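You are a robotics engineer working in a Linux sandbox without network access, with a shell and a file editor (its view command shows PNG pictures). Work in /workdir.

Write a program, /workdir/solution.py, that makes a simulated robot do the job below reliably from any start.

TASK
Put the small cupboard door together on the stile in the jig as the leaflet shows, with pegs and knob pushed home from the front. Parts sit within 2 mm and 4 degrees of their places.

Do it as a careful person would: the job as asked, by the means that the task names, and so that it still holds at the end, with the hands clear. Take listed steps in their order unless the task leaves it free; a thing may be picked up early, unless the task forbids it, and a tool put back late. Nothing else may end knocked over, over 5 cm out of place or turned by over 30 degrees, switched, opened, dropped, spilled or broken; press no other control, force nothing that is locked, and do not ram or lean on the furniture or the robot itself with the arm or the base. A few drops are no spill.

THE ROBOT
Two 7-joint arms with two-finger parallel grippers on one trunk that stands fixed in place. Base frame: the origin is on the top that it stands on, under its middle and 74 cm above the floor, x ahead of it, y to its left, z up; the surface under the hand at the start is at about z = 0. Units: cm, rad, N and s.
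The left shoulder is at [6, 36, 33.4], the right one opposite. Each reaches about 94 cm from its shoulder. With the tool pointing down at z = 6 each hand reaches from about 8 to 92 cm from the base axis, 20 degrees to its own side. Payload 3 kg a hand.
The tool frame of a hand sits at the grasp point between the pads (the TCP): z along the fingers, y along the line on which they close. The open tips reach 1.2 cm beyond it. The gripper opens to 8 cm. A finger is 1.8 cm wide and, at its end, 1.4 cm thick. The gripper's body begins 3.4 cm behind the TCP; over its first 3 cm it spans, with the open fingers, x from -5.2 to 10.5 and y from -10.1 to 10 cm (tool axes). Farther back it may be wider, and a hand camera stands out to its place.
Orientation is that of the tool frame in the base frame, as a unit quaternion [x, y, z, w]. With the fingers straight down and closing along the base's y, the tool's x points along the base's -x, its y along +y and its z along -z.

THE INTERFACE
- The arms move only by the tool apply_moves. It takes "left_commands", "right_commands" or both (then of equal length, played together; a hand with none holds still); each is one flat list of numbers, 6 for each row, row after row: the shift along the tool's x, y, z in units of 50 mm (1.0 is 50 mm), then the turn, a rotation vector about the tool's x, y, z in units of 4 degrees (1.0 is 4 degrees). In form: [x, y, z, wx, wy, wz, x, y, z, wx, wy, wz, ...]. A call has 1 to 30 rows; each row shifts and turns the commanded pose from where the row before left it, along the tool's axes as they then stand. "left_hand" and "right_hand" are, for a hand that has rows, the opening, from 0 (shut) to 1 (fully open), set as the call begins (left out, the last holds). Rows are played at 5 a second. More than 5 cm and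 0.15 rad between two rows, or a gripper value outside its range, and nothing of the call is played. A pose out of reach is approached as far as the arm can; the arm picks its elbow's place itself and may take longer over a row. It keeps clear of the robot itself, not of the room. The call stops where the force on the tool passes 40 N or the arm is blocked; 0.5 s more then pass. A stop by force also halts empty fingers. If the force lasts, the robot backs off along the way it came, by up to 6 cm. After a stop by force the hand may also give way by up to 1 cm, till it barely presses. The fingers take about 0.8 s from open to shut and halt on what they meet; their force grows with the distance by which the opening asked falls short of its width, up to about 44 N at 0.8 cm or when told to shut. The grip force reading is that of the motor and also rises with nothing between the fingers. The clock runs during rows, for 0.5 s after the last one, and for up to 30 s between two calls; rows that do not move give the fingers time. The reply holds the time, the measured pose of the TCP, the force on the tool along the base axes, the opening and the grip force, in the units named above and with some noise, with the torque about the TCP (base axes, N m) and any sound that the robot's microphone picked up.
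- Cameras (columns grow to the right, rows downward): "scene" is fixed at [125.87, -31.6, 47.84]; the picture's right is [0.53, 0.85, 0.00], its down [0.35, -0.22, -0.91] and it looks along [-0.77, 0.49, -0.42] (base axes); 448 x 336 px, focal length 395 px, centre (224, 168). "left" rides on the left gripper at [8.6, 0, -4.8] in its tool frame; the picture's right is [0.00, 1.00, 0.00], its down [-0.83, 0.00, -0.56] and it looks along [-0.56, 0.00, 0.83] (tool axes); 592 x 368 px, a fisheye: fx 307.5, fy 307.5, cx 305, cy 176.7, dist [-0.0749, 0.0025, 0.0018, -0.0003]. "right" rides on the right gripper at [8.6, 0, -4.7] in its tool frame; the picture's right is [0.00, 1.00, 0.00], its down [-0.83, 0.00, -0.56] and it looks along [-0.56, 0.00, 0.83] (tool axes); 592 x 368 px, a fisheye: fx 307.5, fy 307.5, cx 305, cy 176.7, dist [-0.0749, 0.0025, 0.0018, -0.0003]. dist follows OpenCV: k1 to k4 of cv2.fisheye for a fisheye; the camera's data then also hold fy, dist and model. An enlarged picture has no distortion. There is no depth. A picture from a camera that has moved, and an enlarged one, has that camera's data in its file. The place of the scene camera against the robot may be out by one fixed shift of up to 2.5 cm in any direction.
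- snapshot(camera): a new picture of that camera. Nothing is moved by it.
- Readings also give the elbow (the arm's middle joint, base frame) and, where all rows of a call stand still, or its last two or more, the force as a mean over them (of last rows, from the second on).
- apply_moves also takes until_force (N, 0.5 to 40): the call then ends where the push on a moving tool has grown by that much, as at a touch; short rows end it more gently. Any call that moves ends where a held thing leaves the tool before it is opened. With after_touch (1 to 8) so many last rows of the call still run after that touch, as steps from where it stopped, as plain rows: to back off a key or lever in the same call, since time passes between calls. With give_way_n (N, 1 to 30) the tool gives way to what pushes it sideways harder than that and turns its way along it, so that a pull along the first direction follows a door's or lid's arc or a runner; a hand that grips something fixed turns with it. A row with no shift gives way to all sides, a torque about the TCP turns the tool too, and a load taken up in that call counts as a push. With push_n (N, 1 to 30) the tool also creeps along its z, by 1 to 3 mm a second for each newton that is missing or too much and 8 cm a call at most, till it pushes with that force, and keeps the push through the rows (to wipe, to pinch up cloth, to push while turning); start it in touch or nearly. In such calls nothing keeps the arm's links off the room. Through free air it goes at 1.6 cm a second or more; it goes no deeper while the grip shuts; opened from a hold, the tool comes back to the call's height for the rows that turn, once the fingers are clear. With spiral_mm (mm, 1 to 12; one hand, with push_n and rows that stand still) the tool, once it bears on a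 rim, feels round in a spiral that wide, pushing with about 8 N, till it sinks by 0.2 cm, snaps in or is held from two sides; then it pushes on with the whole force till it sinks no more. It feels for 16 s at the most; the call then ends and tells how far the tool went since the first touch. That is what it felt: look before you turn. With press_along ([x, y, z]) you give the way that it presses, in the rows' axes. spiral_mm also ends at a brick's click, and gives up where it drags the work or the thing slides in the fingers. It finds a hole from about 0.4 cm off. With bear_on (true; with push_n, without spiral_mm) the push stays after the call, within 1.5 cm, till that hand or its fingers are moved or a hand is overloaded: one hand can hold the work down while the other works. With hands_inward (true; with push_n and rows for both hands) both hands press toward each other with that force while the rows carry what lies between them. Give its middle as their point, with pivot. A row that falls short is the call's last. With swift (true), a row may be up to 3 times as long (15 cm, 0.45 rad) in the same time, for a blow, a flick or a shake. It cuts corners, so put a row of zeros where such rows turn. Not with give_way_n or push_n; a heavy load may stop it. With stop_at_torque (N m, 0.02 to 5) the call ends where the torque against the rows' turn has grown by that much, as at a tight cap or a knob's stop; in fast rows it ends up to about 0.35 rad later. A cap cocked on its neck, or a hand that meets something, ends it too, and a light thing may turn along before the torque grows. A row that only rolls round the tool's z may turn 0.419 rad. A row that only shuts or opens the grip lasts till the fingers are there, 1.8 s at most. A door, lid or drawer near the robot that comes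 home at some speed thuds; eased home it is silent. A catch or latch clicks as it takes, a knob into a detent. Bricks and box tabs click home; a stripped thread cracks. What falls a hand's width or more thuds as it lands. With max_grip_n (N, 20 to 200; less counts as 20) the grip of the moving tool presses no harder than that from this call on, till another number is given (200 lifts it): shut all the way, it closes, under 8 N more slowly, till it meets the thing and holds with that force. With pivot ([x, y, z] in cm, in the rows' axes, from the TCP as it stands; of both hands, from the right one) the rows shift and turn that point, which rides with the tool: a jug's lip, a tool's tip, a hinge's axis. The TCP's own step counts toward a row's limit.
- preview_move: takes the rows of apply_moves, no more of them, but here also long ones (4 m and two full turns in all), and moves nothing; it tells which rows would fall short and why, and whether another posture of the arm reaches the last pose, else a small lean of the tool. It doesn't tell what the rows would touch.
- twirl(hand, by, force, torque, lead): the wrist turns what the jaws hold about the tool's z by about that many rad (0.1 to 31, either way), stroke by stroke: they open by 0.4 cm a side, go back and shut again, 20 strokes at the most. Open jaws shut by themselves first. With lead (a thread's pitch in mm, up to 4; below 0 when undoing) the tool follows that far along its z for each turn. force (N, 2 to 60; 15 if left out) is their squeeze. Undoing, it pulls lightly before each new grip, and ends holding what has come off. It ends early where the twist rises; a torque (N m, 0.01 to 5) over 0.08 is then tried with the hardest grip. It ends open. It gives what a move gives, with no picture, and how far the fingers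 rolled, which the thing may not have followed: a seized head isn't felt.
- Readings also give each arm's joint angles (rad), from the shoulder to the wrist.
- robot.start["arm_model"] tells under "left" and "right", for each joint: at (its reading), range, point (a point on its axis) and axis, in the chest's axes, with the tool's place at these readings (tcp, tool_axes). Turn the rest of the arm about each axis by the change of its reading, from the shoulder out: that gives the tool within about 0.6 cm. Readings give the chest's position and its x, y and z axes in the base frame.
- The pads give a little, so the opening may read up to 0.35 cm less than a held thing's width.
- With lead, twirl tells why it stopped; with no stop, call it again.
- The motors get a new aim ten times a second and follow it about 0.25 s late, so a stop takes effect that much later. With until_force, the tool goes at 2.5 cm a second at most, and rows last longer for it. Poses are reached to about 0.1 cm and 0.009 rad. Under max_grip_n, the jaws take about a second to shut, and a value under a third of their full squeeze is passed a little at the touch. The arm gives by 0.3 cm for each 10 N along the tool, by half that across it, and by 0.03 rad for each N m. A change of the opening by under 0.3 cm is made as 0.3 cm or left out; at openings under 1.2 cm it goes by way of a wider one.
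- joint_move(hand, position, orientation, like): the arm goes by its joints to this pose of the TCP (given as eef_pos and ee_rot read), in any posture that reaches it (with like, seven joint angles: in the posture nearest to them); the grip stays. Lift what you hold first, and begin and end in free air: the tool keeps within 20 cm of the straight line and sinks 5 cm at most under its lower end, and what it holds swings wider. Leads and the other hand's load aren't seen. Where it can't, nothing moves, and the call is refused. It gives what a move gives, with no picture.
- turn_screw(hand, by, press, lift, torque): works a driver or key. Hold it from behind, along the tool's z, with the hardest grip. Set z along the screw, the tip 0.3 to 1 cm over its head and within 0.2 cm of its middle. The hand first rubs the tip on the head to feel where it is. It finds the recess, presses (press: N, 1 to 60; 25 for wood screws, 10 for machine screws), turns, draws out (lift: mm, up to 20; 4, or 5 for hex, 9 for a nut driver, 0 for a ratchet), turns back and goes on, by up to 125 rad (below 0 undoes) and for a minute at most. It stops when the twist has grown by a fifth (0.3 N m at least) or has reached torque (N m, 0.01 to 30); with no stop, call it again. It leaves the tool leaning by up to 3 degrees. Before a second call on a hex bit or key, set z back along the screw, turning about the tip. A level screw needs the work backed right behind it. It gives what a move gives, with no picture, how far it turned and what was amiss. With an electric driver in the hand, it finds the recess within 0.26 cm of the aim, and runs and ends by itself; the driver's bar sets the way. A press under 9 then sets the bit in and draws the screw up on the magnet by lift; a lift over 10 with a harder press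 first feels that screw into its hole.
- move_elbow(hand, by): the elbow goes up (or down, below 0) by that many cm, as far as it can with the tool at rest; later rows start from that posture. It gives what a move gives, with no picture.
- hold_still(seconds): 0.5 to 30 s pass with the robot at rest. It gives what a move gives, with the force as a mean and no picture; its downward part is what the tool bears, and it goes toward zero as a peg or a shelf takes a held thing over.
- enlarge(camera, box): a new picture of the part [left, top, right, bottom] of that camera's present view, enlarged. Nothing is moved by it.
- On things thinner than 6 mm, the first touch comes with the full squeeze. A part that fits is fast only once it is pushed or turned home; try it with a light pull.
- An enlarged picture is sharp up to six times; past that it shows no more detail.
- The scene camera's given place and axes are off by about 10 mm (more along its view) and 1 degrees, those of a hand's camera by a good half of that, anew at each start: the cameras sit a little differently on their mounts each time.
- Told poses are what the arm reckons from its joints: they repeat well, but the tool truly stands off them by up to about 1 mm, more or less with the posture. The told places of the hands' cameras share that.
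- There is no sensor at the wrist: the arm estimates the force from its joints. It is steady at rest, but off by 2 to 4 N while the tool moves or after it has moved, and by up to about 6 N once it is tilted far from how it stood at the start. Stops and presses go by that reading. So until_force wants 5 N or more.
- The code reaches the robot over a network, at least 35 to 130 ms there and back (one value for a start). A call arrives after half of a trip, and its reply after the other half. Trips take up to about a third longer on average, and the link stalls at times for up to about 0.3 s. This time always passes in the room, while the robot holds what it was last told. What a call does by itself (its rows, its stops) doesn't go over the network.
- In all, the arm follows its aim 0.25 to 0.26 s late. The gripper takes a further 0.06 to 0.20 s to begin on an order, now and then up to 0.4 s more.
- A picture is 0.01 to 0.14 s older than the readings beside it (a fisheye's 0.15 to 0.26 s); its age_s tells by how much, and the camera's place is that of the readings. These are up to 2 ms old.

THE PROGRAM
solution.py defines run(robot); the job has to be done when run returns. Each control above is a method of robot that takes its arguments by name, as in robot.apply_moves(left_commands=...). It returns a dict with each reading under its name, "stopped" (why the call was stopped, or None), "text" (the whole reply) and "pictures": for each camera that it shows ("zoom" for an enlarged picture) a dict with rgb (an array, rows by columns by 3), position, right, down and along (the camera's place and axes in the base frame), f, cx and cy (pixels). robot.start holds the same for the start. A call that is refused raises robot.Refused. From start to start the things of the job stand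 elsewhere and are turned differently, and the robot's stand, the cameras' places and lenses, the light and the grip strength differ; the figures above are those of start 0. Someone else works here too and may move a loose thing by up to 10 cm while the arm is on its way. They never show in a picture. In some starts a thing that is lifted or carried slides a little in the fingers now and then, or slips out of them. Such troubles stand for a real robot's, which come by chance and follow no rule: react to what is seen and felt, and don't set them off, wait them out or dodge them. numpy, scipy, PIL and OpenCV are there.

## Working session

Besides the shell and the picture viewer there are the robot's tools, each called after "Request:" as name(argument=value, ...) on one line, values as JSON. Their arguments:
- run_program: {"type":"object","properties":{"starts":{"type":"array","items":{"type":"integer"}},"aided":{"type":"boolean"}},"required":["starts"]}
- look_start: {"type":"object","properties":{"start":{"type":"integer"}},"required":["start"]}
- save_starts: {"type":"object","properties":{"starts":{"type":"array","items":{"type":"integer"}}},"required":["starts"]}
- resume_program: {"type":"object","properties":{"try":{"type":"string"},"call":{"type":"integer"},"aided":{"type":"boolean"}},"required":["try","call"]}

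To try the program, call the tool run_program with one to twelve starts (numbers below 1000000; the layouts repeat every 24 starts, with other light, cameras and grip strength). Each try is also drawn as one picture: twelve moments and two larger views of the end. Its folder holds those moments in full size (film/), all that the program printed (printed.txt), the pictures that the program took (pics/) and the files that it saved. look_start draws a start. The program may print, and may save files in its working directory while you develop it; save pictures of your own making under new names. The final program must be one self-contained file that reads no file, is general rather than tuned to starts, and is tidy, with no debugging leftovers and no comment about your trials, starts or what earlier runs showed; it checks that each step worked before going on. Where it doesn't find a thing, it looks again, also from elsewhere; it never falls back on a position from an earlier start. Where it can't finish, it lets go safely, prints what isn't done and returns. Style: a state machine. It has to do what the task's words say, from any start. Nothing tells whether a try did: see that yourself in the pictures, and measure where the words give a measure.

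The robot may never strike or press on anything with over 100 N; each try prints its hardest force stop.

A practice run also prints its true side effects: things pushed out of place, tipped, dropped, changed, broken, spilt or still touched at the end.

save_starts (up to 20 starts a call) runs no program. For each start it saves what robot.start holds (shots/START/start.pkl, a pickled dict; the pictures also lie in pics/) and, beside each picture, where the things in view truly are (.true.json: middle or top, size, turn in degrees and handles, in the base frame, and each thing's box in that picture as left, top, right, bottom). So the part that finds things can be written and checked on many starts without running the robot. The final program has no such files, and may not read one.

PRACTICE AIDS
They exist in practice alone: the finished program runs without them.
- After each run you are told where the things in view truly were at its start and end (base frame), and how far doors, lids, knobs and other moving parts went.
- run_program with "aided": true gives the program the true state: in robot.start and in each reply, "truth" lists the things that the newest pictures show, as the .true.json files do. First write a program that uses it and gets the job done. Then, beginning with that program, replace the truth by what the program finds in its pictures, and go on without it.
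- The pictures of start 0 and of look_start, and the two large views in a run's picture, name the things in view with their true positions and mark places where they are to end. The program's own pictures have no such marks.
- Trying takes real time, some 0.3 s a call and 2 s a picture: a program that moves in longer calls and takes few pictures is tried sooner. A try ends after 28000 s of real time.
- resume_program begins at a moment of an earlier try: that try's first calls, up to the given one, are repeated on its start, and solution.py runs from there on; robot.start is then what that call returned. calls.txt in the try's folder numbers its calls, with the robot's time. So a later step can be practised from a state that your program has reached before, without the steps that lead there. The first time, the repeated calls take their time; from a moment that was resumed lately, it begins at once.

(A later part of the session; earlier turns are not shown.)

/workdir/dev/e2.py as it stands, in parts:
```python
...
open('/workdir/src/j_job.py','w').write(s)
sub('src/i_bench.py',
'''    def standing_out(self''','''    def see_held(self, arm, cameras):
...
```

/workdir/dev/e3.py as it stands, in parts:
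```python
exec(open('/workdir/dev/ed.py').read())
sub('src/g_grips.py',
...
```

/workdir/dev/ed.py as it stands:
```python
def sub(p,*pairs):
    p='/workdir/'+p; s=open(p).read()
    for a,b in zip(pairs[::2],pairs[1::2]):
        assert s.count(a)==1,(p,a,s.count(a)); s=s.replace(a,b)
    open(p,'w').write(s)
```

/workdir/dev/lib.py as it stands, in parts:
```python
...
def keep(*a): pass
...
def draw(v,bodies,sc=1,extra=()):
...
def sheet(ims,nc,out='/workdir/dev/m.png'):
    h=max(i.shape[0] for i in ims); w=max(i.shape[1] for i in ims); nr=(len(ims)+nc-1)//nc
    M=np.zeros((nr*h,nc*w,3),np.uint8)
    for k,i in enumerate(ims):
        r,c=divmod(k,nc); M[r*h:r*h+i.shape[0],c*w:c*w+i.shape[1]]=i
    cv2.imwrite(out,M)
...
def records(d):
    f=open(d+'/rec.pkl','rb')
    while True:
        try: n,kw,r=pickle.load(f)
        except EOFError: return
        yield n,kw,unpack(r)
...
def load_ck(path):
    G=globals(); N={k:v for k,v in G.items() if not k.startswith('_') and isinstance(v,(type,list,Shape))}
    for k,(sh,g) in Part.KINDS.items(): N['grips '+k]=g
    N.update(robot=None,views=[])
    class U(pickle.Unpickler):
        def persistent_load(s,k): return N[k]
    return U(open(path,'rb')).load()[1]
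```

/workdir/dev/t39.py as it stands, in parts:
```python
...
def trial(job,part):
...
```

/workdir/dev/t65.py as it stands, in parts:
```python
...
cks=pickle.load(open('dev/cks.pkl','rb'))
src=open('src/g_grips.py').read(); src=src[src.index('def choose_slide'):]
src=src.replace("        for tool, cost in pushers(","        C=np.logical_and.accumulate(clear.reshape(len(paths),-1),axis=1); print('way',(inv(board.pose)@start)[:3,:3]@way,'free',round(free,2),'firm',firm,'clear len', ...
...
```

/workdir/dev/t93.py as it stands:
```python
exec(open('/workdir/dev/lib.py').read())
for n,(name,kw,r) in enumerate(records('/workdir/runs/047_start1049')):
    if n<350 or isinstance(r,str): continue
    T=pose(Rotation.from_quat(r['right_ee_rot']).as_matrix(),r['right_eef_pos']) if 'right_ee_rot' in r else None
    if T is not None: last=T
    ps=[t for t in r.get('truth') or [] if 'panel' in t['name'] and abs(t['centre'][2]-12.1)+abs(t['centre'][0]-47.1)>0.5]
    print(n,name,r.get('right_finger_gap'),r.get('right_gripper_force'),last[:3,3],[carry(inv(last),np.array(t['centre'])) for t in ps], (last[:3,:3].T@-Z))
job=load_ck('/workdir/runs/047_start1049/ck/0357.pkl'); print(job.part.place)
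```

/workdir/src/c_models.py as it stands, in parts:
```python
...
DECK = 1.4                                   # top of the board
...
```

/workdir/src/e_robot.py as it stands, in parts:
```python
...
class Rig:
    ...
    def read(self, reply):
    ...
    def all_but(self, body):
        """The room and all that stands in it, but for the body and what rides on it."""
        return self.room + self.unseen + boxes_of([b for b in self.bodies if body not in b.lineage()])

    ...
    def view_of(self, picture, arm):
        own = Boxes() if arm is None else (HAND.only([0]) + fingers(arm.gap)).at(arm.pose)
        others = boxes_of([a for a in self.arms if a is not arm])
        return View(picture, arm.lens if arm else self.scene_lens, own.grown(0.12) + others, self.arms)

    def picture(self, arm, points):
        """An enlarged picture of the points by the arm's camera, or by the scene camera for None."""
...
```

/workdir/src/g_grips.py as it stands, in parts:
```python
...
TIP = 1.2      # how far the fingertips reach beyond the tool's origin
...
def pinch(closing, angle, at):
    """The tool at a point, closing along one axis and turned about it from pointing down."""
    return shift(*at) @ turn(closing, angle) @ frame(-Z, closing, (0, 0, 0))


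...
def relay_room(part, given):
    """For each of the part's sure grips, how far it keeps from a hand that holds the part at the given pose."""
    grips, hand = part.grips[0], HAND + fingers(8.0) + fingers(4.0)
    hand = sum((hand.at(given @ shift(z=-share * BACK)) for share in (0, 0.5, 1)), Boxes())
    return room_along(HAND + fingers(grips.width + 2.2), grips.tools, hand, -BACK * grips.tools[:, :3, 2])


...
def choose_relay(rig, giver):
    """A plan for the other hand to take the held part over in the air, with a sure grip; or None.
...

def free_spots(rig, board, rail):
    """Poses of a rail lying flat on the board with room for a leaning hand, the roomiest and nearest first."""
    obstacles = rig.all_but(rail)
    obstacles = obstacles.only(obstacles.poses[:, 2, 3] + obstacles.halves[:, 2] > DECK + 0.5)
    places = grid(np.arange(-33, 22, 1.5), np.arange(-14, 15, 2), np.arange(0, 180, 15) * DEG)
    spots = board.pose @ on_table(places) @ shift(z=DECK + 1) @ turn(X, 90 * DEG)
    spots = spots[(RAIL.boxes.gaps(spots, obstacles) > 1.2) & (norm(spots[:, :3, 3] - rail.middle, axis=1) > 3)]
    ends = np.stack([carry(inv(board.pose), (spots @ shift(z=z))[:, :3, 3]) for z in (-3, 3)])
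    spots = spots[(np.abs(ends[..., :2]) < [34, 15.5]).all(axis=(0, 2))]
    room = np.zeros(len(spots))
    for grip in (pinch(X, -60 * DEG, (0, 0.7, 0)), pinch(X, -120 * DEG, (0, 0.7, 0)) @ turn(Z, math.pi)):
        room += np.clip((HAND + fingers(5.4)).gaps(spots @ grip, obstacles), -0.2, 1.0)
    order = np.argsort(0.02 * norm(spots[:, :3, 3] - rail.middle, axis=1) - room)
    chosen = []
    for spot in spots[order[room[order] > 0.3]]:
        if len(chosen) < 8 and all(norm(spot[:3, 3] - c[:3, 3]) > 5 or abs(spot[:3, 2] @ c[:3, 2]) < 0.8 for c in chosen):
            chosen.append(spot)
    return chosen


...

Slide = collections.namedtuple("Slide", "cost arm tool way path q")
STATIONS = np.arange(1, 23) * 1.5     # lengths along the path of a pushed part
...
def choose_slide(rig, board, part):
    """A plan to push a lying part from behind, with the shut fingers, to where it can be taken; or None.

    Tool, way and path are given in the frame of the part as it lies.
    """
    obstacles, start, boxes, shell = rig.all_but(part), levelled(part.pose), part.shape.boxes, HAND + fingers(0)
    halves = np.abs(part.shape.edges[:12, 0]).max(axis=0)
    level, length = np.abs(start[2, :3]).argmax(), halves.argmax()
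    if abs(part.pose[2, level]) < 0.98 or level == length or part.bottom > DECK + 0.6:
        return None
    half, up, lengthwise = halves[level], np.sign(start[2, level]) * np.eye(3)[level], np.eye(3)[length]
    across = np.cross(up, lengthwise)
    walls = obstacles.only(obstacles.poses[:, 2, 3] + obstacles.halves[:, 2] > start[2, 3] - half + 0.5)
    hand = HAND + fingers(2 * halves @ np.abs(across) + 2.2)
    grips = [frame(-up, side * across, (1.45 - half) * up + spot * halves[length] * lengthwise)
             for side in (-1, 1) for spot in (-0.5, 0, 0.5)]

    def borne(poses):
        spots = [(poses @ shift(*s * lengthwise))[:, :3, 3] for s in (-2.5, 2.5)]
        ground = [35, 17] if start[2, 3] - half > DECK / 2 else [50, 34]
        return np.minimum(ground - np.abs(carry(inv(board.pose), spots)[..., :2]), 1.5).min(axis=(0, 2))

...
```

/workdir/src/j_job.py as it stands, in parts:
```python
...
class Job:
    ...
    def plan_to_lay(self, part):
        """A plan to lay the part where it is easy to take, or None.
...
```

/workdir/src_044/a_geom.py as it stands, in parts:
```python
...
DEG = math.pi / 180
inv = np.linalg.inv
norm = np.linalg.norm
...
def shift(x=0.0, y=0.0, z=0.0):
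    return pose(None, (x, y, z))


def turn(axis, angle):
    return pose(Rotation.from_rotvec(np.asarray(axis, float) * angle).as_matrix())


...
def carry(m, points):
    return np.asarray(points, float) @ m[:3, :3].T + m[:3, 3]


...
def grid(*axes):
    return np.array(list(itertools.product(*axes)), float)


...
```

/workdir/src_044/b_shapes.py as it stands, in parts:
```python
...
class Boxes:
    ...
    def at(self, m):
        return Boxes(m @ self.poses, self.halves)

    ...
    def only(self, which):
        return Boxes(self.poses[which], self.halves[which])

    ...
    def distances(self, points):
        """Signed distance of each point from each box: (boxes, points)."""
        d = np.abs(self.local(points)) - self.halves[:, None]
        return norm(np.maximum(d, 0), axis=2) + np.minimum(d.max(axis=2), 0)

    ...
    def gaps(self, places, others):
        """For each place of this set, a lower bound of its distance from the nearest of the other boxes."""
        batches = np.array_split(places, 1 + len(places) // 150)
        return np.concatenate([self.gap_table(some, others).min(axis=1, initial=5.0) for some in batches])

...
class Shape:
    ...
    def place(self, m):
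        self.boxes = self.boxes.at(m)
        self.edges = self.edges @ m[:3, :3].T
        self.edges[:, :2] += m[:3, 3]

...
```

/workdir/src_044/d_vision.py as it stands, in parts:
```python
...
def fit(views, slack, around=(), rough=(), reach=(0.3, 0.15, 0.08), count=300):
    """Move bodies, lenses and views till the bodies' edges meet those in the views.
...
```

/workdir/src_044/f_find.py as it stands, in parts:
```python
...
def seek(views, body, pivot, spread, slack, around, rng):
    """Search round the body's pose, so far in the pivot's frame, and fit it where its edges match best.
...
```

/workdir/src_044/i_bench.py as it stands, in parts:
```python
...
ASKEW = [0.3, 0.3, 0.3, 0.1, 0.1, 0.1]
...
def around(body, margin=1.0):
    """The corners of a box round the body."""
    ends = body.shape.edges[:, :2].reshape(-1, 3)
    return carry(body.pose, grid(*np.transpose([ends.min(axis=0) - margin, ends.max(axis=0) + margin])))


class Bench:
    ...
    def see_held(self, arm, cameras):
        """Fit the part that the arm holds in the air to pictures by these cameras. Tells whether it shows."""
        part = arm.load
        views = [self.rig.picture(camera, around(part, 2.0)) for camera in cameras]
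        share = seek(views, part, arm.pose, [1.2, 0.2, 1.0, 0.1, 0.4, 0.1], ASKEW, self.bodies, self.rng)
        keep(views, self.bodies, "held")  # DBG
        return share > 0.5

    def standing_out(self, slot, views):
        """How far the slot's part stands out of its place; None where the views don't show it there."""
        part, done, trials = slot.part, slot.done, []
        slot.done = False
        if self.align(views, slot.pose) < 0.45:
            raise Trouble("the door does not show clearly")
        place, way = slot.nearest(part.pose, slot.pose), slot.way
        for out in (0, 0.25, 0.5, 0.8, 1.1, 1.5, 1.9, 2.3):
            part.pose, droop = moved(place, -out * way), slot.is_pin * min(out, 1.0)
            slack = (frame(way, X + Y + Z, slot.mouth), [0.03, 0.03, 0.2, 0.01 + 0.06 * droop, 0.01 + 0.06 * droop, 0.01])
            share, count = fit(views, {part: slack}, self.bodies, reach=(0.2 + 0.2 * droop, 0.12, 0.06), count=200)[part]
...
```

```bash
cd /workdir && export OMP_NUM_THREADS=1 && sed -i 's/if n<350 or/if n<349 or/; s/^for n,/last=np.eye(4)\nfor n,/' dev/t93.py && python3 dev/t93.py | cut -c1-150
```

```text
349 hold_still 8.02 0.0 [27.38  2.58  9.44] [array([3.566, 0.068, 6.42 ])] [ 0.509 -0.012  0.861]
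350 enlarge None None [27.38  2.58  9.44] [array([3.566, 0.068, 6.42 ])] [ 0.509 -0.012  0.861]
351 enlarge None None [27.38  2.58  9.44] [array([3.566, 0.068, 6.42 ])] [ 0.509 -0.012  0.861]
352 apply_moves 8.02 0.0 [28.85  2.56  6.82] [array([3.355, 0.074, 3.592])] [ 0.503 -0.168  0.848]
353 apply_moves 8.02 0.2 [30.49  3.25  3.81] [array([3.38 , 0.783, 0.168])] [ 0.503 -0.168  0.848]
354 apply_moves 8.02 0.1 [30.16  3.87  3.83] [array([3.426, 0.135, 0.043])] [ 0.501 -0.169  0.849]
355 apply_moves 8.02 0.2 [30.28  4.76  3.15] [array([ 3.546, -0.253, -0.841])] [0.502 0.009 0.865]
356 apply_moves 7.9 22.5 [30.23  4.65  3.19] [array([ 3.524, -0.263, -0.778])] [0.501 0.012 0.865]
357 apply_moves 7.83 20.9 [30.19  4.56  9.21] [array([ 3.942, -0.129,  1.43 ])] [0.501 0.015 0.865]
358 enlarge None None [30.19  4.56  9.21] [array([ 3.942, -0.129,  1.43 ])] [0.501 0.015 0.865]
359 apply_moves 7.83 21.2 [30.22  4.57  9.21] [array([ 3.891, -0.16 ,  1.461])] [0.501 0.015 0.866]
360 hold_still 7.83 20.9 [30.22  4.57  9.21] [array([ 3.891, -0.16 ,  1.461])] [0.501 0.015 0.866]
361 apply_moves 7.83 21.0 [30.2   4.53 15.25] [array([ 3.83 , -0.146,  1.426])] [0.501 0.014 0.865]
362 enlarge None None [30.2   4.53 15.25] [array([ 3.83 , -0.146,  1.426])] [0.501 0.014 0.865]
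363 apply_moves 7.83 20.8 [30.2   4.54 15.24] [array([ 3.83 , -0.153,  1.413])] [0.501 0.013 0.865]
364 hold_still 7.83 20.6 [30.2   4.54 15.24] [array([ 3.83 , -0.153,  1.413])] [0.501 0.013 0.865]
365 enlarge None None [30.2   4.54 15.24] [array([ 3.83 , -0.153,  1.413])] [0.501 0.013 0.865]
366 apply_moves 7.83 21.2 [30.2   4.54 15.24] [array([ 3.83 , -0.153,  1.413])] [0.501 0.013 0.865]
367 hold_still 7.83 20.7 [30.2   4.54 15.24] [array([ 3.83 , -0.153,  1.413])] [0.501 0.013 0.865]
368 enlarge None None [30.2   4.54 15.24] [array([ 3.83 , -0.153,  1.413])] [0.501 0.013 0.865]
369 apply_moves 7.83 20.4 [30.2   4.54 15.24] [array([ 3.83 , -0.153,  1.413])] [0.501 0.013 0.865]
370 hold_still 7.83 20.9 [30.2   4.54 15.24] [array([ 3.83 , -0.153,  1.413])] [0.501 0.013 0.865]
371 enlarge None None [30.2   4.54 15.24] [array([ 3.83 , -0.153,  1.413])] [0.501 0.013 0.865]
372 apply_moves 7.83 21.0 [30.2   4.54 15.24] [array([ 3.83 , -0.153,  1.413])] [0.501 0.013 0.865]
373 hold_still 7.83 21.0 [30.2   4.54 15.24] [array([ 3.83 , -0.153,  1.413])] [0.501 0.013 0.865]
374 enlarge None None [30.2   4.54 15.24] [array([ 3.83 , -0.153,  1.413])] [0.501 0.013 0.865]
375 apply_moves 7.83 21.3 [30.2   4.54 15.24] [array([ 3.83 , -0.153,  1.413])] [0.501 0.013 0.865]
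376 joint_move 7.83 20.6 [30.25  4.47 21.31] [array([ 3.878, -0.063,  1.466])] [0.501 0.015 0.865]
377 joint_move 7.83 20.8 [34.66 -0.   28.54] [array([ 3.902, -0.139,  1.459])] [-0.466  0.137  0.874]
378 joint_move 7.83 20.6 [52.07  3.49 41.04] [array([ 3.881, -0.1  ,  1.556])] [0.474 0.23  0.85 ]
379 hold_still 7.83 20.4 [52.03  3.51 41.04] [array([ 3.9  , -0.141,  1.557])] [0.474 0.23  0.85 ]
380 enlarge None None [52.03  3.51 41.04] [array([ 3.9  , -0.141,  1.557])] [0.474 0.23  0.85 ]
381 enlarge None None [52.03  3.51 41.04] [array([ 3.9  , -0.141,  1.557])] [0.474 0.23  0.85 ]
382 hold_still 7.83 21.2 [52.03  3.51 41.04] [array([ 3.9  , -0.141,  1.557])] [0.474 0.23  0.85 ]
383 enlarge None None [52.03  3.51 41.04] [array([ 3.9  , -0.141,  1.557])] [0.474 0.23  0.85 ]
384 hold_still 7.83 21.0 [52.03  3.51 41.04] [array([ 3.9  , -0.141,  1.557])] [0.474 0.23  0.85 ]
385 enlarge None None [52.03  3.51 41.04] [array([ 3.9  , -0.141,  1.557])] [0.474 0.23  0.85 ]
386 hold_still 7.83 21.1 [52.03  3.51 41.04] [array([ 3.9  , -0.141,  1.557])] [0.474 0.23  0.85 ]
387 enlarge None None [52.03  3.51 41.04] [array([ 3.896, -0.044,  1.533])] [0.474 0.23  0.85 ]
388 hold_still 7.83 20.9 [52.03  3.51 41.04] [array([ 3.896, -0.044,  1.533])] [0.474 0.23  0.85 ]
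389 enlarge None None [52.03  3.51 41.04] [array([ 3.896, -0.044,  1.533])] [0.474 0.23  0.85 ]
390 apply_moves 7.83 20.3 [52.14  3.59 26.28] [array([ 3.854, -0.143,  1.513])] [0.474 0.23  0.85 ]
391 apply_moves 7.83 21.0 [52.24  3.61 16.47] [array([ 3.862, -0.146,  1.505])] [0.472 0.231 0.851]
392 apply_moves 7.83 20.1 [52.44  3.74 16.5 ] [array([ 3.903, -0.046,  1.482])] [0.474 0.23  0.85 ]
393 apply_moves 8.02 0.1 [52.45  3.75 16.51] [array([ 8.95 ,  4.048, 10.865])] [0.474 0.23  0.85 ]
394 apply_moves 8.02 0.1 [50.76  0.48 22.42] [array([ 8.947,  4.029, 17.828])] [0.474 0.23  0.85 ]
395 joint_move 8.02 0.1 [ 39.11 -48.55  46.03] [array([-12.114,  49.786,  44.079])] [ 0.004 -0.002  1.   ]
396 hold_still 8.02 0.2 [ 39.11 -48.55  46.03] [array([-12.114,  49.786,  44.079])] [ 0.004 -0.002  1.   ]
[[ 0.    -0.5    0.866  3.576]
 [-1.    -0.     0.     0.   ]
 [-0.    -0.866 -0.5   -0.807]
 [ 0.     0.     0.     1.   ]]
```

```bash
cd /workdir && export OMP_NUM_THREADS=1 && cat > dev/t94.py <<'E'
exec(open('/workdir/dev/lib.py').read())
job=load_ck('/workdir/runs/047_start1049/ck/0373.pkl'); rig=job.rig; arm=rig.right; part=job.part; bench=job.bench
views=[]
for n,(name,kw,r) in enumerate(records('/workdir/runs/047_start1049')):
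    if 374<=n<=379 and not isinstance(r,str): rig.read(r)
    if n in (380,381): views.append(rig.view_of(r['pictures']['zoom'],arm if kw['camera']=='right' else None))
held=part.place; ims=[]
for vs in (views,views[:1],views[1:]):
  for sw in (0,-0.6):
    part.place=turn(Y,sw)@held
    s=seek(vs,part,arm.pose,[1.2, 0.2, 1.0, 0.1, 0.4, 0.1], ASKEW, bench.bodies, rig.rng)
    print(len(vs),sw,s,part.place[:3,3],[fit([v],{part:None},bench.bodies,reach=(0.1,))[part] for v in views])
    if sw: ims+= [draw(v,[part],0.7) for v in views]
sheet(ims,2)
E
python3 dev/t94.py; sed -n '/^class View/,/^def overall/p' src/d_vision.py
```

```text
seek panel [0.25, 0.41, 0.35, 0.64] [ 0.633  0.021 -0.583 -0.051 -0.616 -0.01 ]
2 0 0.6433333333333333 [4.018 0.    0.825] [(0.5866666666666667, 300), (0.7142857142857143, 210)]
seek panel [0.34, 0.72, 0.69, 0.75] [ 0.536  0.185 -0.024  0.104 -0.024 -0.022]
2 -0.6 0.7466666666666667 [ 3.907 -0.036  1.399] [(0.74, 300), (0.7256637168141593, 226)]
seek panel [0.4, 0.73, 0.61, 0.22] [-0.771  0.101  0.765 -0.006  0.14  -0.017]
1 0 0.7266666666666667 [ 2.656  0.035 -0.534] [(0.7272727272727273, 242), (0.06563706563706563, 259)]
seek panel [0.36, 0.87] [ 0.536  0.119  0.003  0.085 -0.019 -0.024]
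1 -0.6 0.8733333333333333 [ 3.914 -0.079  1.412] [(0.8533333333333334, 300), (0.24890829694323144, 229)]
seek panel [0.15, 0.18, 0.33, 0.31] [-0.826  0.158  0.822  0.104 -0.488 -0.019]
1 0 0.32666666666666666 [2.711 0.081 1.783] [(0.04, 300), (0.31, 300)]
seek panel [0.51, 0.84] [ 0.284 -0.025 -0.259  0.044 -0.017  0.021]
1 -0.6 0.84 [ 3.667 -0.013  1.151] [(0.12333333333333334, 300), (0.8390243902439024, 205)]
class View:
    """One picture as that of a pinhole camera."""

    def __init__(self, picture, lens, robot_boxes=None, hands=()):
        rgb = np.asarray(picture["rgb"])
        self.f, self.centre = float(picture["f"]), np.array([picture["cx"], picture["cy"]]) - 0.5
        self.valid = np.ones(rgb.shape[:2], bool)
        if picture.get("model") == "fisheye":
            old = np.array([[self.f, 0, self.centre[0]], [0, picture["fy"], self.centre[1]], [0, 0, 1]])
            self.f, self.centre = 0.8 * self.f, np.array([400.0, 260.0])
            new = np.array([[self.f, 0, self.centre[0]], [0, self.f, self.centre[1]], [0, 0, 1]])
            maps = cv2.fisheye.initUndistortRectifyMap(old, np.array(picture["dist"], float), np.eye(3),
                                                       new, (800, 520), cv2.CV_32FC1)
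            self.valid = cv2.remap(np.ones(rgb.shape[:2], np.float32), *maps, cv2.INTER_LINEAR) > 0.99
            rgb = cv2.remap(rgb, *maps, cv2.INTER_LINEAR)
        self.rgb = rgb  # DBG
        self.lens = lens
        self.robot_boxes = Boxes() if robot_boxes is None else robot_boxes
        axes = np.column_stack([picture["right"], picture["down"], picture["along"]])
        self.told = pose(Rotation.from_matrix(axes).as_matrix(), picture["position"])
        self.sway, self.base, self.home = np.eye(4), None, None
        self.stale = None     # a held body that has slid since
        self.hands = {hand: hand.place for hand in hands}
        soft = cv2.GaussianBlur(rgb.astype(np.float32), (0, 0), 0.7)
        logs = np.log(soft + 12)
        self.warmth = logs[..., 0] - logs[..., 2]
        self.redness = logs[..., 0] - logs[..., 1]
        self.light = soft.mean(axis=2)
        self.layers = np.dstack([np.sqrt(self.light + 8) / 7, self.warmth, self.redness])

    @property
    def pose(self):
        m = self.told @ self.lens.fix @ self.sway
        return m if self.base is None else self.base.pose @ inv(self.home) @ m

    def ride(self, base, home):
        """From now on keep to the body as it was seen at its home pose."""
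        self.base, self.home = base, home
        return self

    @property
    def eye(self):
        return self.pose[:3, 3]

    def project(self, points):
        """Pixels of the points, and which of them are in the picture."""
        p = carry(inv(self.pose), points)
        pixels = self.centre + self.f * p[..., :2] / np.maximum(p[..., 2:], 0.5)
        rows, columns = self.valid.shape
        inside = ((p[..., 2] > 0.5) & (pixels[..., 0] > 1) & (pixels[..., 1] > 1)
                  & (pixels[..., 0] < columns - 2) & (pixels[..., 1] < rows - 2))
        return pixels, inside & self.pick(self.valid, pixels)

    @staticmethod
    def pick(image, pixels):
        column = np.clip(pixels[..., 0] + 0.5, 0, image.shape[1] - 1).astype(int)
        row = np.clip(pixels[..., 1] + 0.5, 0, image.shape[0] - 1).astype(int)
        return image[row, column]

    def covered(self, boxes):
        """The pixels that the boxes cover."""
        mask = np.zeros(self.valid.shape, np.uint8)
        for m, half in zip(inv(self.pose) @ boxes.poses, boxes.halves):
            p = carry(m, CORNERS * half)
            ahead, behind = p[p[:, 2] > 1], p[p[:, 2] <= 1]
            if len(ahead):
                cuts = [a + (b - a) * (a[2] - 1) / (a[2] - b[2]) for a in ahead for b in behind]
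                p = np.vstack([ahead] + cuts)
                pixels = np.clip(self.centre + self.f * p[:, :2] / p[:, 2:], -3e4, 3e4)
                cv2.fillConvexPoly(mask, cv2.convexHull(pixels.round().astype(np.int32)), 1)
        return mask > 0

    def blue(self, board, around):
        """The warmth of the board's blue in this picture."""
        points = carry(board.pose, grid(np.arange(-33, 34, 1.5), np.arange(-15, 16, 1.5), [DECK + 0.05]))
        pixels, seen = self.project(points)
        seen[seen] = ~(boxes_of(around) + self.robot_boxes).hide(self.eye, points[seen])
        if seen.sum() > 30:
            self.lens.blue = float(np.percentile(self.pick(self.warmth, pixels[seen]), 45))
        return self.lens.blue

    def outline(self, body, screens, count=400, by_colour=False):
        """Points on the body's visible edges (in its frame) and the edges' normals in the picture.

        by_colour takes only the outline against the ground, with the normals toward the warmer side.
        """
        edges = body.shape.edges
        sight = unit(carry(inv(body.pose), self.eye) - edges[:, :2].mean(axis=1))
        one, two = (sight * edges[:, 2]).sum(axis=1), (sight * edges[:, 3]).sum(axis=1)
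        thin = np.minimum(np.abs(one), np.abs(two)) < 0.06
        rim = one * two < 0
        keep = np.where(body.shape.smooth, rim, (np.maximum(one, two) > 0.06) & (rim | ~thin))
        if by_colour:
            keep &= edges[:, 4].any(axis=1) & (rim | (one == two))
        edges = edges[keep]
        ends = carry(inv(self.pose) @ body.pose, edges[:, :2])
        lengths = norm(edges[:, 1] - edges[:, 0], axis=1)
        seen = norm(np.cross(ends[:, 1] - ends[:, 0], unit(ends.mean(axis=1))), axis=1)
        marks = np.concatenate([[0], np.cumsum(seen)])
        if marks[-1] < 1e-6:
            return np.zeros((0, 3)), np.zeros((0, 2))
        step = max(marks[-1] / (4 * count), 3 * norm(ends, axis=2).min() / self.f)
        places = np.arange(step / 2, marks[-1], step)
        which = np.searchsorted(marks, places) - 1
        share = (places - marks[which]) / seen[which]
        way = edges[which, 1] - edges[which, 0]
        points = edges[which, 0] + share[:, None] * way
        world = carry(body.pose, points)
        pixels, good = self.project(world)
        ahead, _ = self.project(carry(body.pose, points + 0.02 * way / lengths[which, None]))
        good[good] = ~(screens.grown(-0.03) + self.robot_boxes).hide(self.eye, world[good])
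        chosen = np.nonzero(good)[0]
        if len(chosen) > count:
            chosen = chosen[np.linspace(0, len(chosen) - 1, count).astype(int)]
        normals = unit(ahead - pixels)[:, ::-1] * [1, -1]
        if by_colour:
            aside, _ = self.project(carry(body.pose, points + 0.02 * edges[which, 4]))
            normals *= np.sign(((aside - pixels) * normals).sum(axis=1))[:, None]
        return points[chosen], normals[chosen]

    def edges_near(self, pixels, normals, reach, by_colour=False):
        """Offsets and strengths of the clearest edges that cross each normal."""
        stride = max(1.0, reach / 14)
        offsets = np.arange(-math.ceil(reach / stride) - 2, math.ceil(reach / stride) + 3) * stride
        layers = self.layers if stride < 1.5 else cv2.GaussianBlur(self.layers, (0, 0), 0.5 * stride)
        tangents = normals[:, ::-1] * [-1, 1]
        strips = []
        for aside in (-2 * stride, 0, 2 * stride):
            grid = (pixels + aside * tangents)[:, None] + offsets[:, None] * normals[:, None]
            strip = cv2.remap(layers, grid.astype(np.float32), None, cv2.INTER_LINEAR,
                              borderMode=cv2.BORDER_REPLICATE)
            strips.append(strip[:, 2:] - strip[:, :-2])
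        if by_colour:
            slope = 0.6 * np.min([strip[..., 1] for strip in strips], axis=0)
        else:
            slope = norm(sum(strips), axis=2) / 3 - 0.5 * norm(strips[0] - strips[2], axis=2)
        before, here, after = slope[:, :-2], slope[:, 1:-1], slope[:, 2:]
        peaks = np.where((here >= before) & (here > after), here, 0)
        best = np.argsort(-peaks, axis=1)[:, :4]
        before, here, after, strength = (np.take_along_axis(a, best, 1) for a in (before, here, after, peaks))
        fine = 0.5 * (after - before) / np.maximum(2 * here - before - after, 1e-6)
        return offsets[2:-2][best] + stride * np.clip(fine, -0.5, 0.5), strength


FAINT = 0.035


def relived(views):
    """Each view in turn, with the hands put back to where they were when it was taken."""
    for view in views:
        now = {hand: hand.place for hand in view.hands}
        for hand in now:
            hand.place = view.hands[hand]
        try:
            yield view
        finally:
            for hand in now:
                hand.place = now[hand]


def fit(views, slack, around=(), rough=(), reach=(0.3, 0.15, 0.08), count=300):
    """Move bodies, lenses and views till the bodies' edges meet those in the views.

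    slack maps each of them to how far it may go: six numbers in its own frame, a pair of a frame
    and such numbers, or None for a body that only goes along with its base. rough and reach list
    how far, in cm, each round looks: first for steps in colour, then for any edge.
    Returns for each body the share of its visible edge points that lie on an edge, and their number.
    """
    bodies = [thing for thing in slack if isinstance(thing, Body)]
    things = [thing for thing in slack if slack[thing] is not None]
    fields = [{Lens: "fix", View: "sway"}.get(type(thing), "place") for thing in things]
    column = {thing: 6 * k for k, thing in enumerate(things)}
    state, origin, pivot, widths = np.zeros(6 * len(things)), {}, {}, []
    for thing, field in zip(things, fields):
        given = slack[thing]
        pivot[thing] = inv(thing.pose) @ given[0] if len(given) == 2 else np.eye(4)
        origin[thing] = thing.place if field == "place" else np.eye(4)
        widths.append(np.maximum(given[1] if len(given) == 2 else given, 1e-5))
        if field != "place":
            state[column[thing]:column[thing] + 6] = untwist(getattr(thing, field))
    stiffness = 1 / np.concatenate(widths + [np.zeros(0)]) ** 2

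    def sightings(view, span, by_colour):
        """For each body, points on its edges, their normals, and the edges in the view that may be theirs."""
        screens = boxes_of(bodies + [b for b in around if b not in slack])
        for body in (b for b in bodies if b is not view.stale):
            points, normals = view.outline(body, screens, count, by_colour)
            if len(points) >= 4:
                world = carry(body.pose, points)
                pixels, _ = view.project(world)
                width = max(3.0, span * view.f / np.median(norm(world - view.eye, axis=1)))
                offsets, strength = view.edges_near(pixels, normals, width, by_colour)
                yield body, points, normals, (pixels * normals).sum(axis=1)[:, None] + offsets, strength, width

    tally = {}
    for span, by_colour in [(r, True) for r in rough] + [(r, False) for r in reach]:
        groups = {view: list(sightings(view, span, by_colour)) for view in relived(views)}
        for share in (0.7, 0.5, 0.3, 0.2) if things else (0.2,):
            square, pull = np.diag(stiffness), -stiffness * state
            tally = {body: np.zeros(2) for body in bodies}
            for view, (body, points, normals, aims, strength, width) in ((v, g) for v in relived(views) for g in groups[v]):
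                p = carry(inv(view.pose) @ body.pose, points)
                pixels = view.centre + view.f * p[:, :2] / p[:, 2:]
                misses = aims - (pixels * normals).sum(axis=1)[:, None]
                scale = max(0.9, share * width)
                belief = np.clip(strength / 0.12, 0, 1) * (strength > FAINT) / (1 + (misses / scale) ** 2) ** 2
                miss = np.take_along_axis(misses, belief.argmax(axis=1)[:, None], 1)[:, 0]
                weight = belief.max(axis=1) / max(1.0, 0.5 * scale) ** 2 * min(1.0, 120 / len(points))
                near = max(1.3, 0.03 * view.f / np.median(p[:, 2]))
                tally[body] += ((np.abs(misses) < near) & (strength > FAINT)).any(axis=1).sum(), len(points)
                grad = np.column_stack([normals, -(normals * p[:, :2]).sum(axis=1) / p[:, 2]]) * view.f / p[:, 2:]
                blocks = [(column[c], -np.hstack([grad, np.cross(p, grad)])) for c in (view.lens, view) if c in column]
                for mover, sign in [(b, 1) for b in body.lineage()] + [(view.base, -1)]:
                    if mover in column:
                        into = inv(mover.pose @ pivot[mover]) @ view.pose
                        turned = grad @ into[:3, :3].T
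                        blocks.append((column[mover], sign * np.hstack([turned, np.cross(carry(into, p), turned)])))
                for i, a in blocks:
                    pull[i:i + 6] += a.T @ (weight * miss)
                    for j, b in blocks:
                        square[i:i + 6, j:j + 6] += a.T @ (weight[:, None] * b)
            state += np.linalg.solve(square, pull)
            for thing, field in zip(things, fields):
                step = twist(state[column[thing]:column[thing] + 6])
                setattr(thing, field, origin[thing] @ pivot[thing] @ step @ inv(pivot[thing]))
    return {body: (float(hits / max(total, 1)), int(total)) for body, (hits, total) in tally.items()}


def overall(shares):
```

View /workdir/dev/m.png

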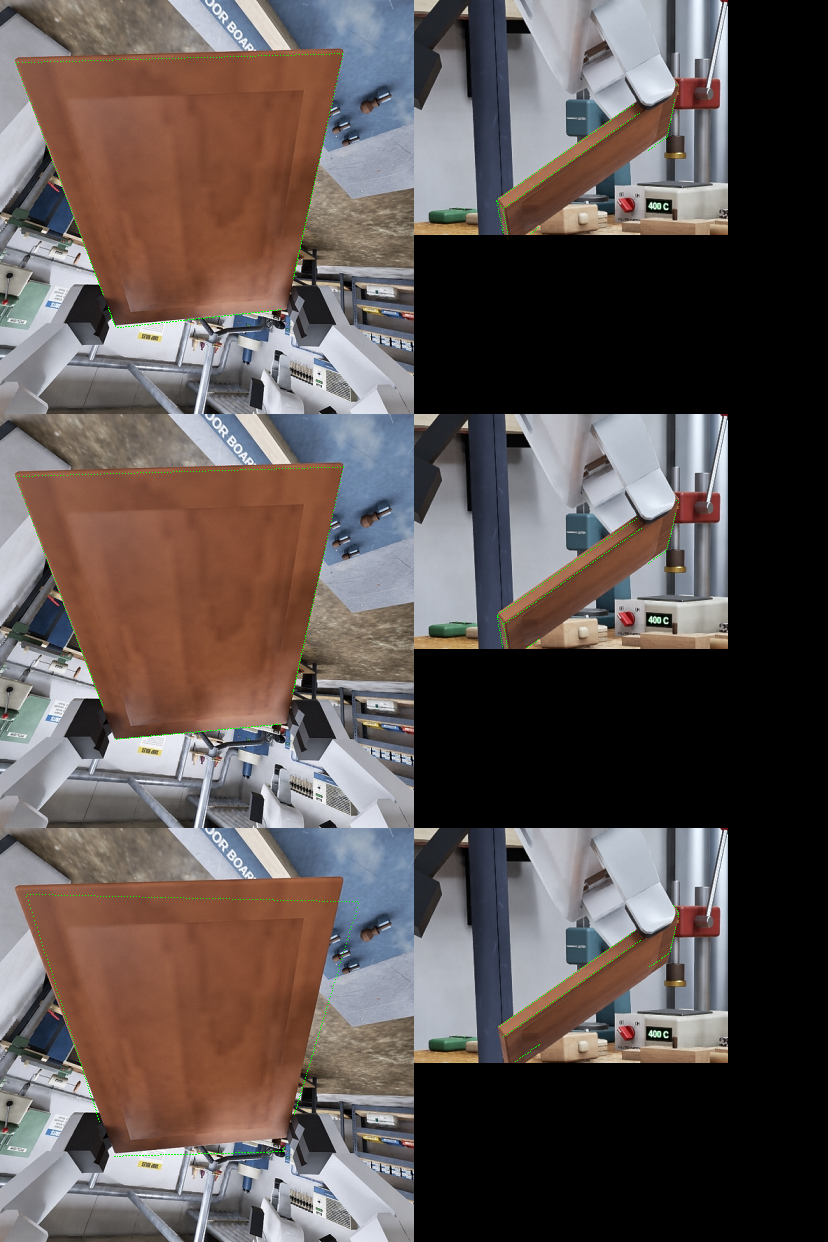

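```bash
cd /workdir && export OMP_NUM_THREADS=1 && python3 - <<'E'
exec(open('dev/ed.py').read())
sub('src/i_bench.py','''        """Fit the part that the arm holds in the air to pictures by these cameras. Tells whether it shows."""
        part = arm.load
        views = [self.rig.picture(camera, around(part, 2.0)) for camera in cameras]
        share = seek(views, part, arm.pose, [1.2, 0.2, 1.0, 0.1, 0.4, 0.1], ASKEW, self.bodies, self.rng)
        keep(views, self.bodies, "held")  # DBG
        return share > 0.5
''','''        """Fit the part that the arm holds in the air to pictures by these cameras. Tells whether it shows.

        It may have swung about the fingertips.
        """
        part, tips, held, trials = arm.load, shift(z=TIP - 0.4), arm.load.place, []
        views = [self.rig.picture(camera, around(part, 3.0)) for camera in cameras]
        for swing in (0, -0.5, 0.5, -1.0, 1.0, -1.5, 1.5):
            part.place = tips @ turn(Y, swing) @ inv(tips) @ held
            share = seek(views, part, arm.pose @ tips, [1.2, 0.2, 1.0, 0.1, 0.35, 0.1], ASKEW, self.bodies, self.rng)
            trials.append((share - 0.05 * abs(swing), part.place))
            if share > 0.7:
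                break
        share, place = max(trials, key=lambda trial: trial[0])
        part.place = place if share > 0.5 else held
        keep(views, self.bodies, "held")  # DBG
        return share > 0.5
''')
E
cat > dev/t94.py <<'E'
exec(open('/workdir/dev/lib.py').read())
job=load_ck('/workdir/runs/047_start1049/ck/0373.pkl'); rig=job.rig; arm=rig.right; part=job.part; bench=job.bench
views=[]
for n,(name,kw,r) in enumerate(records('/workdir/runs/047_start1049')):
    if 374<=n<=379 and not isinstance(r,str): rig.read(r)
    if n in (380,381): views.append(rig.view_of(r['pictures']['zoom'],arm if kw['camera']=='right' else None))
rig.picture=lambda cam,pts: views[0 if cam else 1]
t=time.time(); print(bench.see_held(arm,[arm,None]),part.place[:3,3],time.time()-t)
print(relay_room(part,inv(part.place)).round(1).max())
p=choose_relay(rig,arm); print(p and p.cost)
print(job.plan_to_lay(part) is not None)
E
python3 dev/t94.py
```

```text
seek panel [0.27, 0.41, 0.27, 0.24] [-0.383  0.169 -0.086  0.028  0.066  0.008]
seek panel [0.34, 0.57, 0.69, 0.72] [ 0.106  0.095 -0.174  0.101 -0.123 -0.024]
True [ 3.946 -0.052  1.399] 0.9173986911773682
0.7
None
False
```

```bash
cd /workdir && export OMP_NUM_THREADS=1 && sed -n '/^class Boxes/,/^class Body/p' src/b_shapes.py | grep -v '^$' | head -150; python3 - <<'E'
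exec(open('dev/ed.py').read())
sub('src/g_grips.py','''Slide = collections''','''def bare_spots(rig, board, part):
    """Poses in which a held part, as a hand from above may hold it, just touches the board where it is barest."""
    walls = walls_round(rig, part)
    points = carry(board.pose, grid(np.arange(-28, 29, 4), np.arange(-10, 11, 4), [DECK]))
    points = points[np.argsort(0.03 * norm(points - part.middle, axis=1) - walls.distances(points).min(axis=0))[:9:3]]
    poses = np.array([turn(Z, heading) @ turn(X, roll) @ pinch(Y, pitch, (0, 0, 0)) @ part.place for heading, pitch, roll
                      in grid(range(0, 360, 45), range(-75, 76, 15), range(-60, 61, 30)) * DEG])
    poses[:, :3, 3] = 0
    poses[:, 2, 3] = [-part.shape.boxes.at(m).bottom for m in poses]
    spots = np.vstack([shift(*point) @ poses for point in points])
    return spots[part.shape.boxes.gaps(spots, walls) > 1.2]


Slide = collections''',
'''    obstacles = rig.all_but(rail)
    obstacles = obstacles.only(obstacles.poses[:, 2, 3] + obstacles.halves[:, 2] > DECK + 0.5)
    places''','''    obstacles = walls_round(rig, rail)
    places''',
'''def free_spots(''','''def walls_round(rig, part, floor=DECK):
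    """All but the part that stands up from a floor."""
    obstacles = rig.all_but(part)
    return obstacles.only(obstacles.poses[:, 2, 3] + obstacles.halves[:, 2] > floor + 0.5)


def free_spots(''',
'''    walls = obstacles.only(obstacles.poses[:, 2, 3] + obstacles.halves[:, 2] > start[2, 3] - half + 0.5)
''','''    walls = walls_round(rig, part, start[2, 3] - half)
''',
'''    @property
    def bottom(self):
        """The height of its lowest corner."""
        boxes = self.boxes
        return (boxes.poses[:, 2, 3] - (np.abs(boxes.poses[:, 2, :3]) * boxes.halves).sum(axis=1)).min()

''','',
'part.bottom > DECK','part.boxes.bottom > DECK')
E
grep -n 'bottom' src/*.py
```

```text
class Boxes:
    """A set of oriented boxes."""
    def __init__(self, poses=(), halves=()):
        self.poses = np.array(poses, float).reshape(-1, 4, 4)
        self.halves = np.array(halves, float).reshape(-1, 3)
    @staticmethod
    def span(x, y, z):
        low, high = np.sort(np.array([x, y, z], float), axis=1).T
        return Boxes([shift(*(low + high) / 2)], [(high - low) / 2])
    def __add__(self, other):
        return Boxes(np.concatenate([self.poses, other.poses]), np.concatenate([self.halves, other.halves]))
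    def __len__(self):
        return len(self.halves)
    def at(self, m):
        return Boxes(m @ self.poses, self.halves)
    def grown(self, by):
        return Boxes(self.poses, np.maximum(self.halves + by, 0.01))
    def only(self, which):
        return Boxes(self.poses[which], self.halves[which])
    def local(self, points):
        """The points in each box's frame: (boxes, points, 3)."""
        return (points[None] - self.poses[:, None, :3, 3]) @ self.poses[:, :3, :3]
    def distances(self, points):
        """Signed distance of each point from each box: (boxes, points)."""
        d = np.abs(self.local(points)) - self.halves[:, None]
        return norm(np.maximum(d, 0), axis=2) + np.minimum(d.max(axis=2), 0)
    def hide(self, eye, points):
        """Which of the points lie behind a box, seen from the eye."""
        hidden = np.zeros(len(points), bool)
        for m, half in zip(self.poses, self.halves):
            start = (eye - m[:3, 3]) @ m[:3, :3]
            way = (points - eye) @ m[:3, :3]
            way[np.abs(way) < 1e-9] = 1e-9
            middle, width = -start / way, half / np.abs(way)
            enter, leave = (middle - width).max(axis=1), (middle + width).min(axis=1)
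            hidden |= (enter < leave) & (enter < 1) & (leave > 0)
        return hidden
    def gaps(self, places, others):
        """For each place of this set, a lower bound of its distance from the nearest of the other boxes."""
        batches = np.array_split(places, 1 + len(places) // 150)
        return np.concatenate([self.gap_table(some, others).min(axis=1, initial=5.0) for some in batches])
    def gap_table(self, places, others):
        """A lower bound, up to 5, of the distance of this set at each place from each of the other boxes."""
        mine = places[:, None] @ self.poses[None]
        best = np.full((len(places), len(others)), 5.0)
        if not len(others) or not len(self) or not len(places):
            return best
        near = others.distances(mine[..., :3, 3].reshape(-1, 3)).reshape(len(others), len(places), -1)
        o, n, k = np.nonzero(near - norm(self.halves, axis=1) < 3)
        back = others.poses[o, :3, :3].transpose(0, 2, 1)
        rot = back @ mine[n, k, :3, :3]
        t = np.einsum("nab,nb->na", back, mine[n, k, :3, 3] - others.poses[o, :3, 3])
        a, b, size = others.halves[o], self.halves[k], np.abs(rot)
        gap = np.maximum((np.abs(t) - a - np.einsum("nab,nb->na", size, b)).max(axis=1),
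                         (np.abs(np.einsum("nab,na->nb", rot, t)) - b
                          - np.einsum("nab,na->nb", size, a)).max(axis=1))
        for i, j in itertools.product(range(3), range(3)):
            i1, i2, j1, j2 = (i + 1) % 3, (i + 2) % 3, (j + 1) % 3, (j + 2) % 3
            length = np.hypot(rot[:, i1, j], rot[:, i2, j])
            across = (np.abs(t[:, i2] * rot[:, i1, j] - t[:, i1] * rot[:, i2, j])
                      - a[:, i1] * size[:, i2, j] - a[:, i2] * size[:, i1, j]
                      - b[:, j1] * size[:, i, j2] - b[:, j2] * size[:, i, j1])
            gap = np.where(length > 0.05, np.maximum(gap, across / np.maximum(length, 0.05)), gap)
        np.minimum.at(best, (n, o), gap)
        return best
class Shape:
    """The boxes that fill a thing, and its edges.
    An edge is its two ends, the normals of its two faces and, where the thing stands out
    by its colour, the way toward the warmer side.
    """
    def __init__(self):
        self.boxes = Boxes()
        self.edges = np.zeros((0, 5, 3))
        self.smooth = np.zeros(0, bool)
    def edge(self, a, b, one, two, smooth=False, warm=(0, 0, 0)):
        self.edges = np.concatenate([self.edges, [[a, b, unit(one), unit(two), unit(warm)]]])
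        self.smooth = np.append(self.smooth, smooth)
    def place(self, m):
        self.boxes = self.boxes.at(m)
        self.edges = self.edges @ m[:3, :3].T
        self.edges[:, :2] += m[:3, 3]
    def block(self, x, y, z, skip=None, tone=0, solid=True):
        """A box with its twelve edges, less those round the face whose normal is skip."""
        box = Boxes.span(x, y, z)
        if solid:
            self.boxes += box
        middle, half = box.poses[0, :3, 3], box.halves[0]
        for k, s, t in itertools.product(range(3), (-1, 1), (-1, 1)):
            along, one, two = np.eye(3)[k], s * np.eye(3)[(k + 1) % 3], t * np.eye(3)[(k + 2) % 3]
            if skip is None or max(one @ skip, two @ skip) < 0.5:
                self.edge(middle + (one + two - along) * half, middle + (one + two + along) * half,
                          one, two, warm=-tone * (one + two))
    def mark(self, corners, normal):
        """The closed outline of an opening in a face."""
        for a, b in zip(corners, np.roll(corners, -1, axis=0)):
            self.edge(a, b, normal, normal)
    def hole(self, middle, normal, radius):
        one = unit(np.cross(normal, X))
        angles = np.arange(20)[:, None] * math.pi / 10
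        ring = np.cos(angles) * one + np.sin(angles) * np.cross(normal, one)
        self.mark(np.array(middle) + 1.008 * radius * ring, normal)
    def loft(self, rings, smooth=False, ends=(True, True), tone=0):
        """The skin over rings of corners that follow one another along an axis."""
        rings = np.array(rings, float)
        axis = unit(rings[-1].mean(axis=0) - rings[0].mean(axis=0))
        after = np.roll(rings, -1, axis=1)
        faces = unit(np.cross(after[:-1] - rings[:-1], rings[1:] - rings[:-1]))
        outward = rings[0, 0] + after[0, 0] + rings[1, 0] + after[1, 0] - 2 * (rings[0] + rings[1]).mean(axis=0)
        faces *= np.sign(faces[0, 0] @ outward)
        count = rings.shape[1]
        for r, k in itertools.product(range(len(rings)), range(count)):
            first, last = r == 0, r == len(rings) - 1
            if not last:
                one, two = faces[r, k - 1], faces[r, k]
                self.edge(rings[r, k], rings[r + 1, k], one, two, smooth, -tone * (one + two))
            if (ends[0] or not first) and (ends[1] or not last):
                one, two = -axis if first else faces[r - 1, k], axis if last else faces[r, k]
                self.edge(rings[r, k], after[r, k], one, two, smooth, -tone * (one + two))
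    @functools.lru_cache
    def probes(self, depth, count):
        """Points that lie so deep under the skin (outside, if below 0), the most spread out first."""
        rng = np.random.default_rng(0)
        corners = np.concatenate([carry(m, CORNERS * h) for m, h in zip(self.boxes.poses, self.boxes.halves)])
        cloud = rng.uniform(corners.min(axis=0) - 1, corners.max(axis=0) + 1, (30000, 3))
        cloud = cloud[np.abs(self.boxes.distances(cloud).min(axis=0) + depth) < 0.06]
        far, chosen = norm(cloud - cloud.mean(axis=0), axis=1) + 100, []
        for _ in range(count):
            chosen.append(cloud[far.argmax()])
            far = np.minimum(far, norm(cloud - chosen[-1], axis=1))
        return np.array(chosen)
    def turned(self, profile):
        """A lathe-turned thing along y, from pairs of y and radius."""
        angles = np.arange(36) * math.pi / 18
        self.loft([np.column_stack([r * np.cos(angles), np.full(36, y), r * np.sin(angles)])
                   for y, r in profile], smooth=True, tone=1)
        for (y0, r0), (y1, r1) in zip(profile, profile[1:]):
            if abs(y1 - y0) > 0.1:
                r = min(r0, r1)
                for k in range(4):
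                    slab = Boxes.span((-0.92 * r, 0.92 * r), (y0, y1), (-0.38 * r, 0.38 * r))
                    self.boxes += slab.at(turn(Y, k * math.pi / 4))
def oblong(x, y, z):
    return np.array([[x[0], y[0], z], [x[1], y[0], z], [x[1], y[1], z], [x[0], y[1], z]], float)
def both(half, middle=0.0):
    return middle - half, middle + half
class Body:
src/g_grips.py:319:    poses[:, 2, 3] = [-part.shape.boxes.at(m).bottom for m in poses]
src/g_grips.py:360:    if abs(part.pose[2, level]) < 0.98 or level == length or part.boxes.bottom > DECK + 0.6:
src/j_job.py:54:        cover = next((rail for rail in bench.loose("rail") if rail.bottom > DECK + 1), None)
src/j_job.py:57:            self.rig.unseen = Boxes.span(both(10, cover.middle[0]), both(10, cover.middle[1]), (0, cover.bottom))
```

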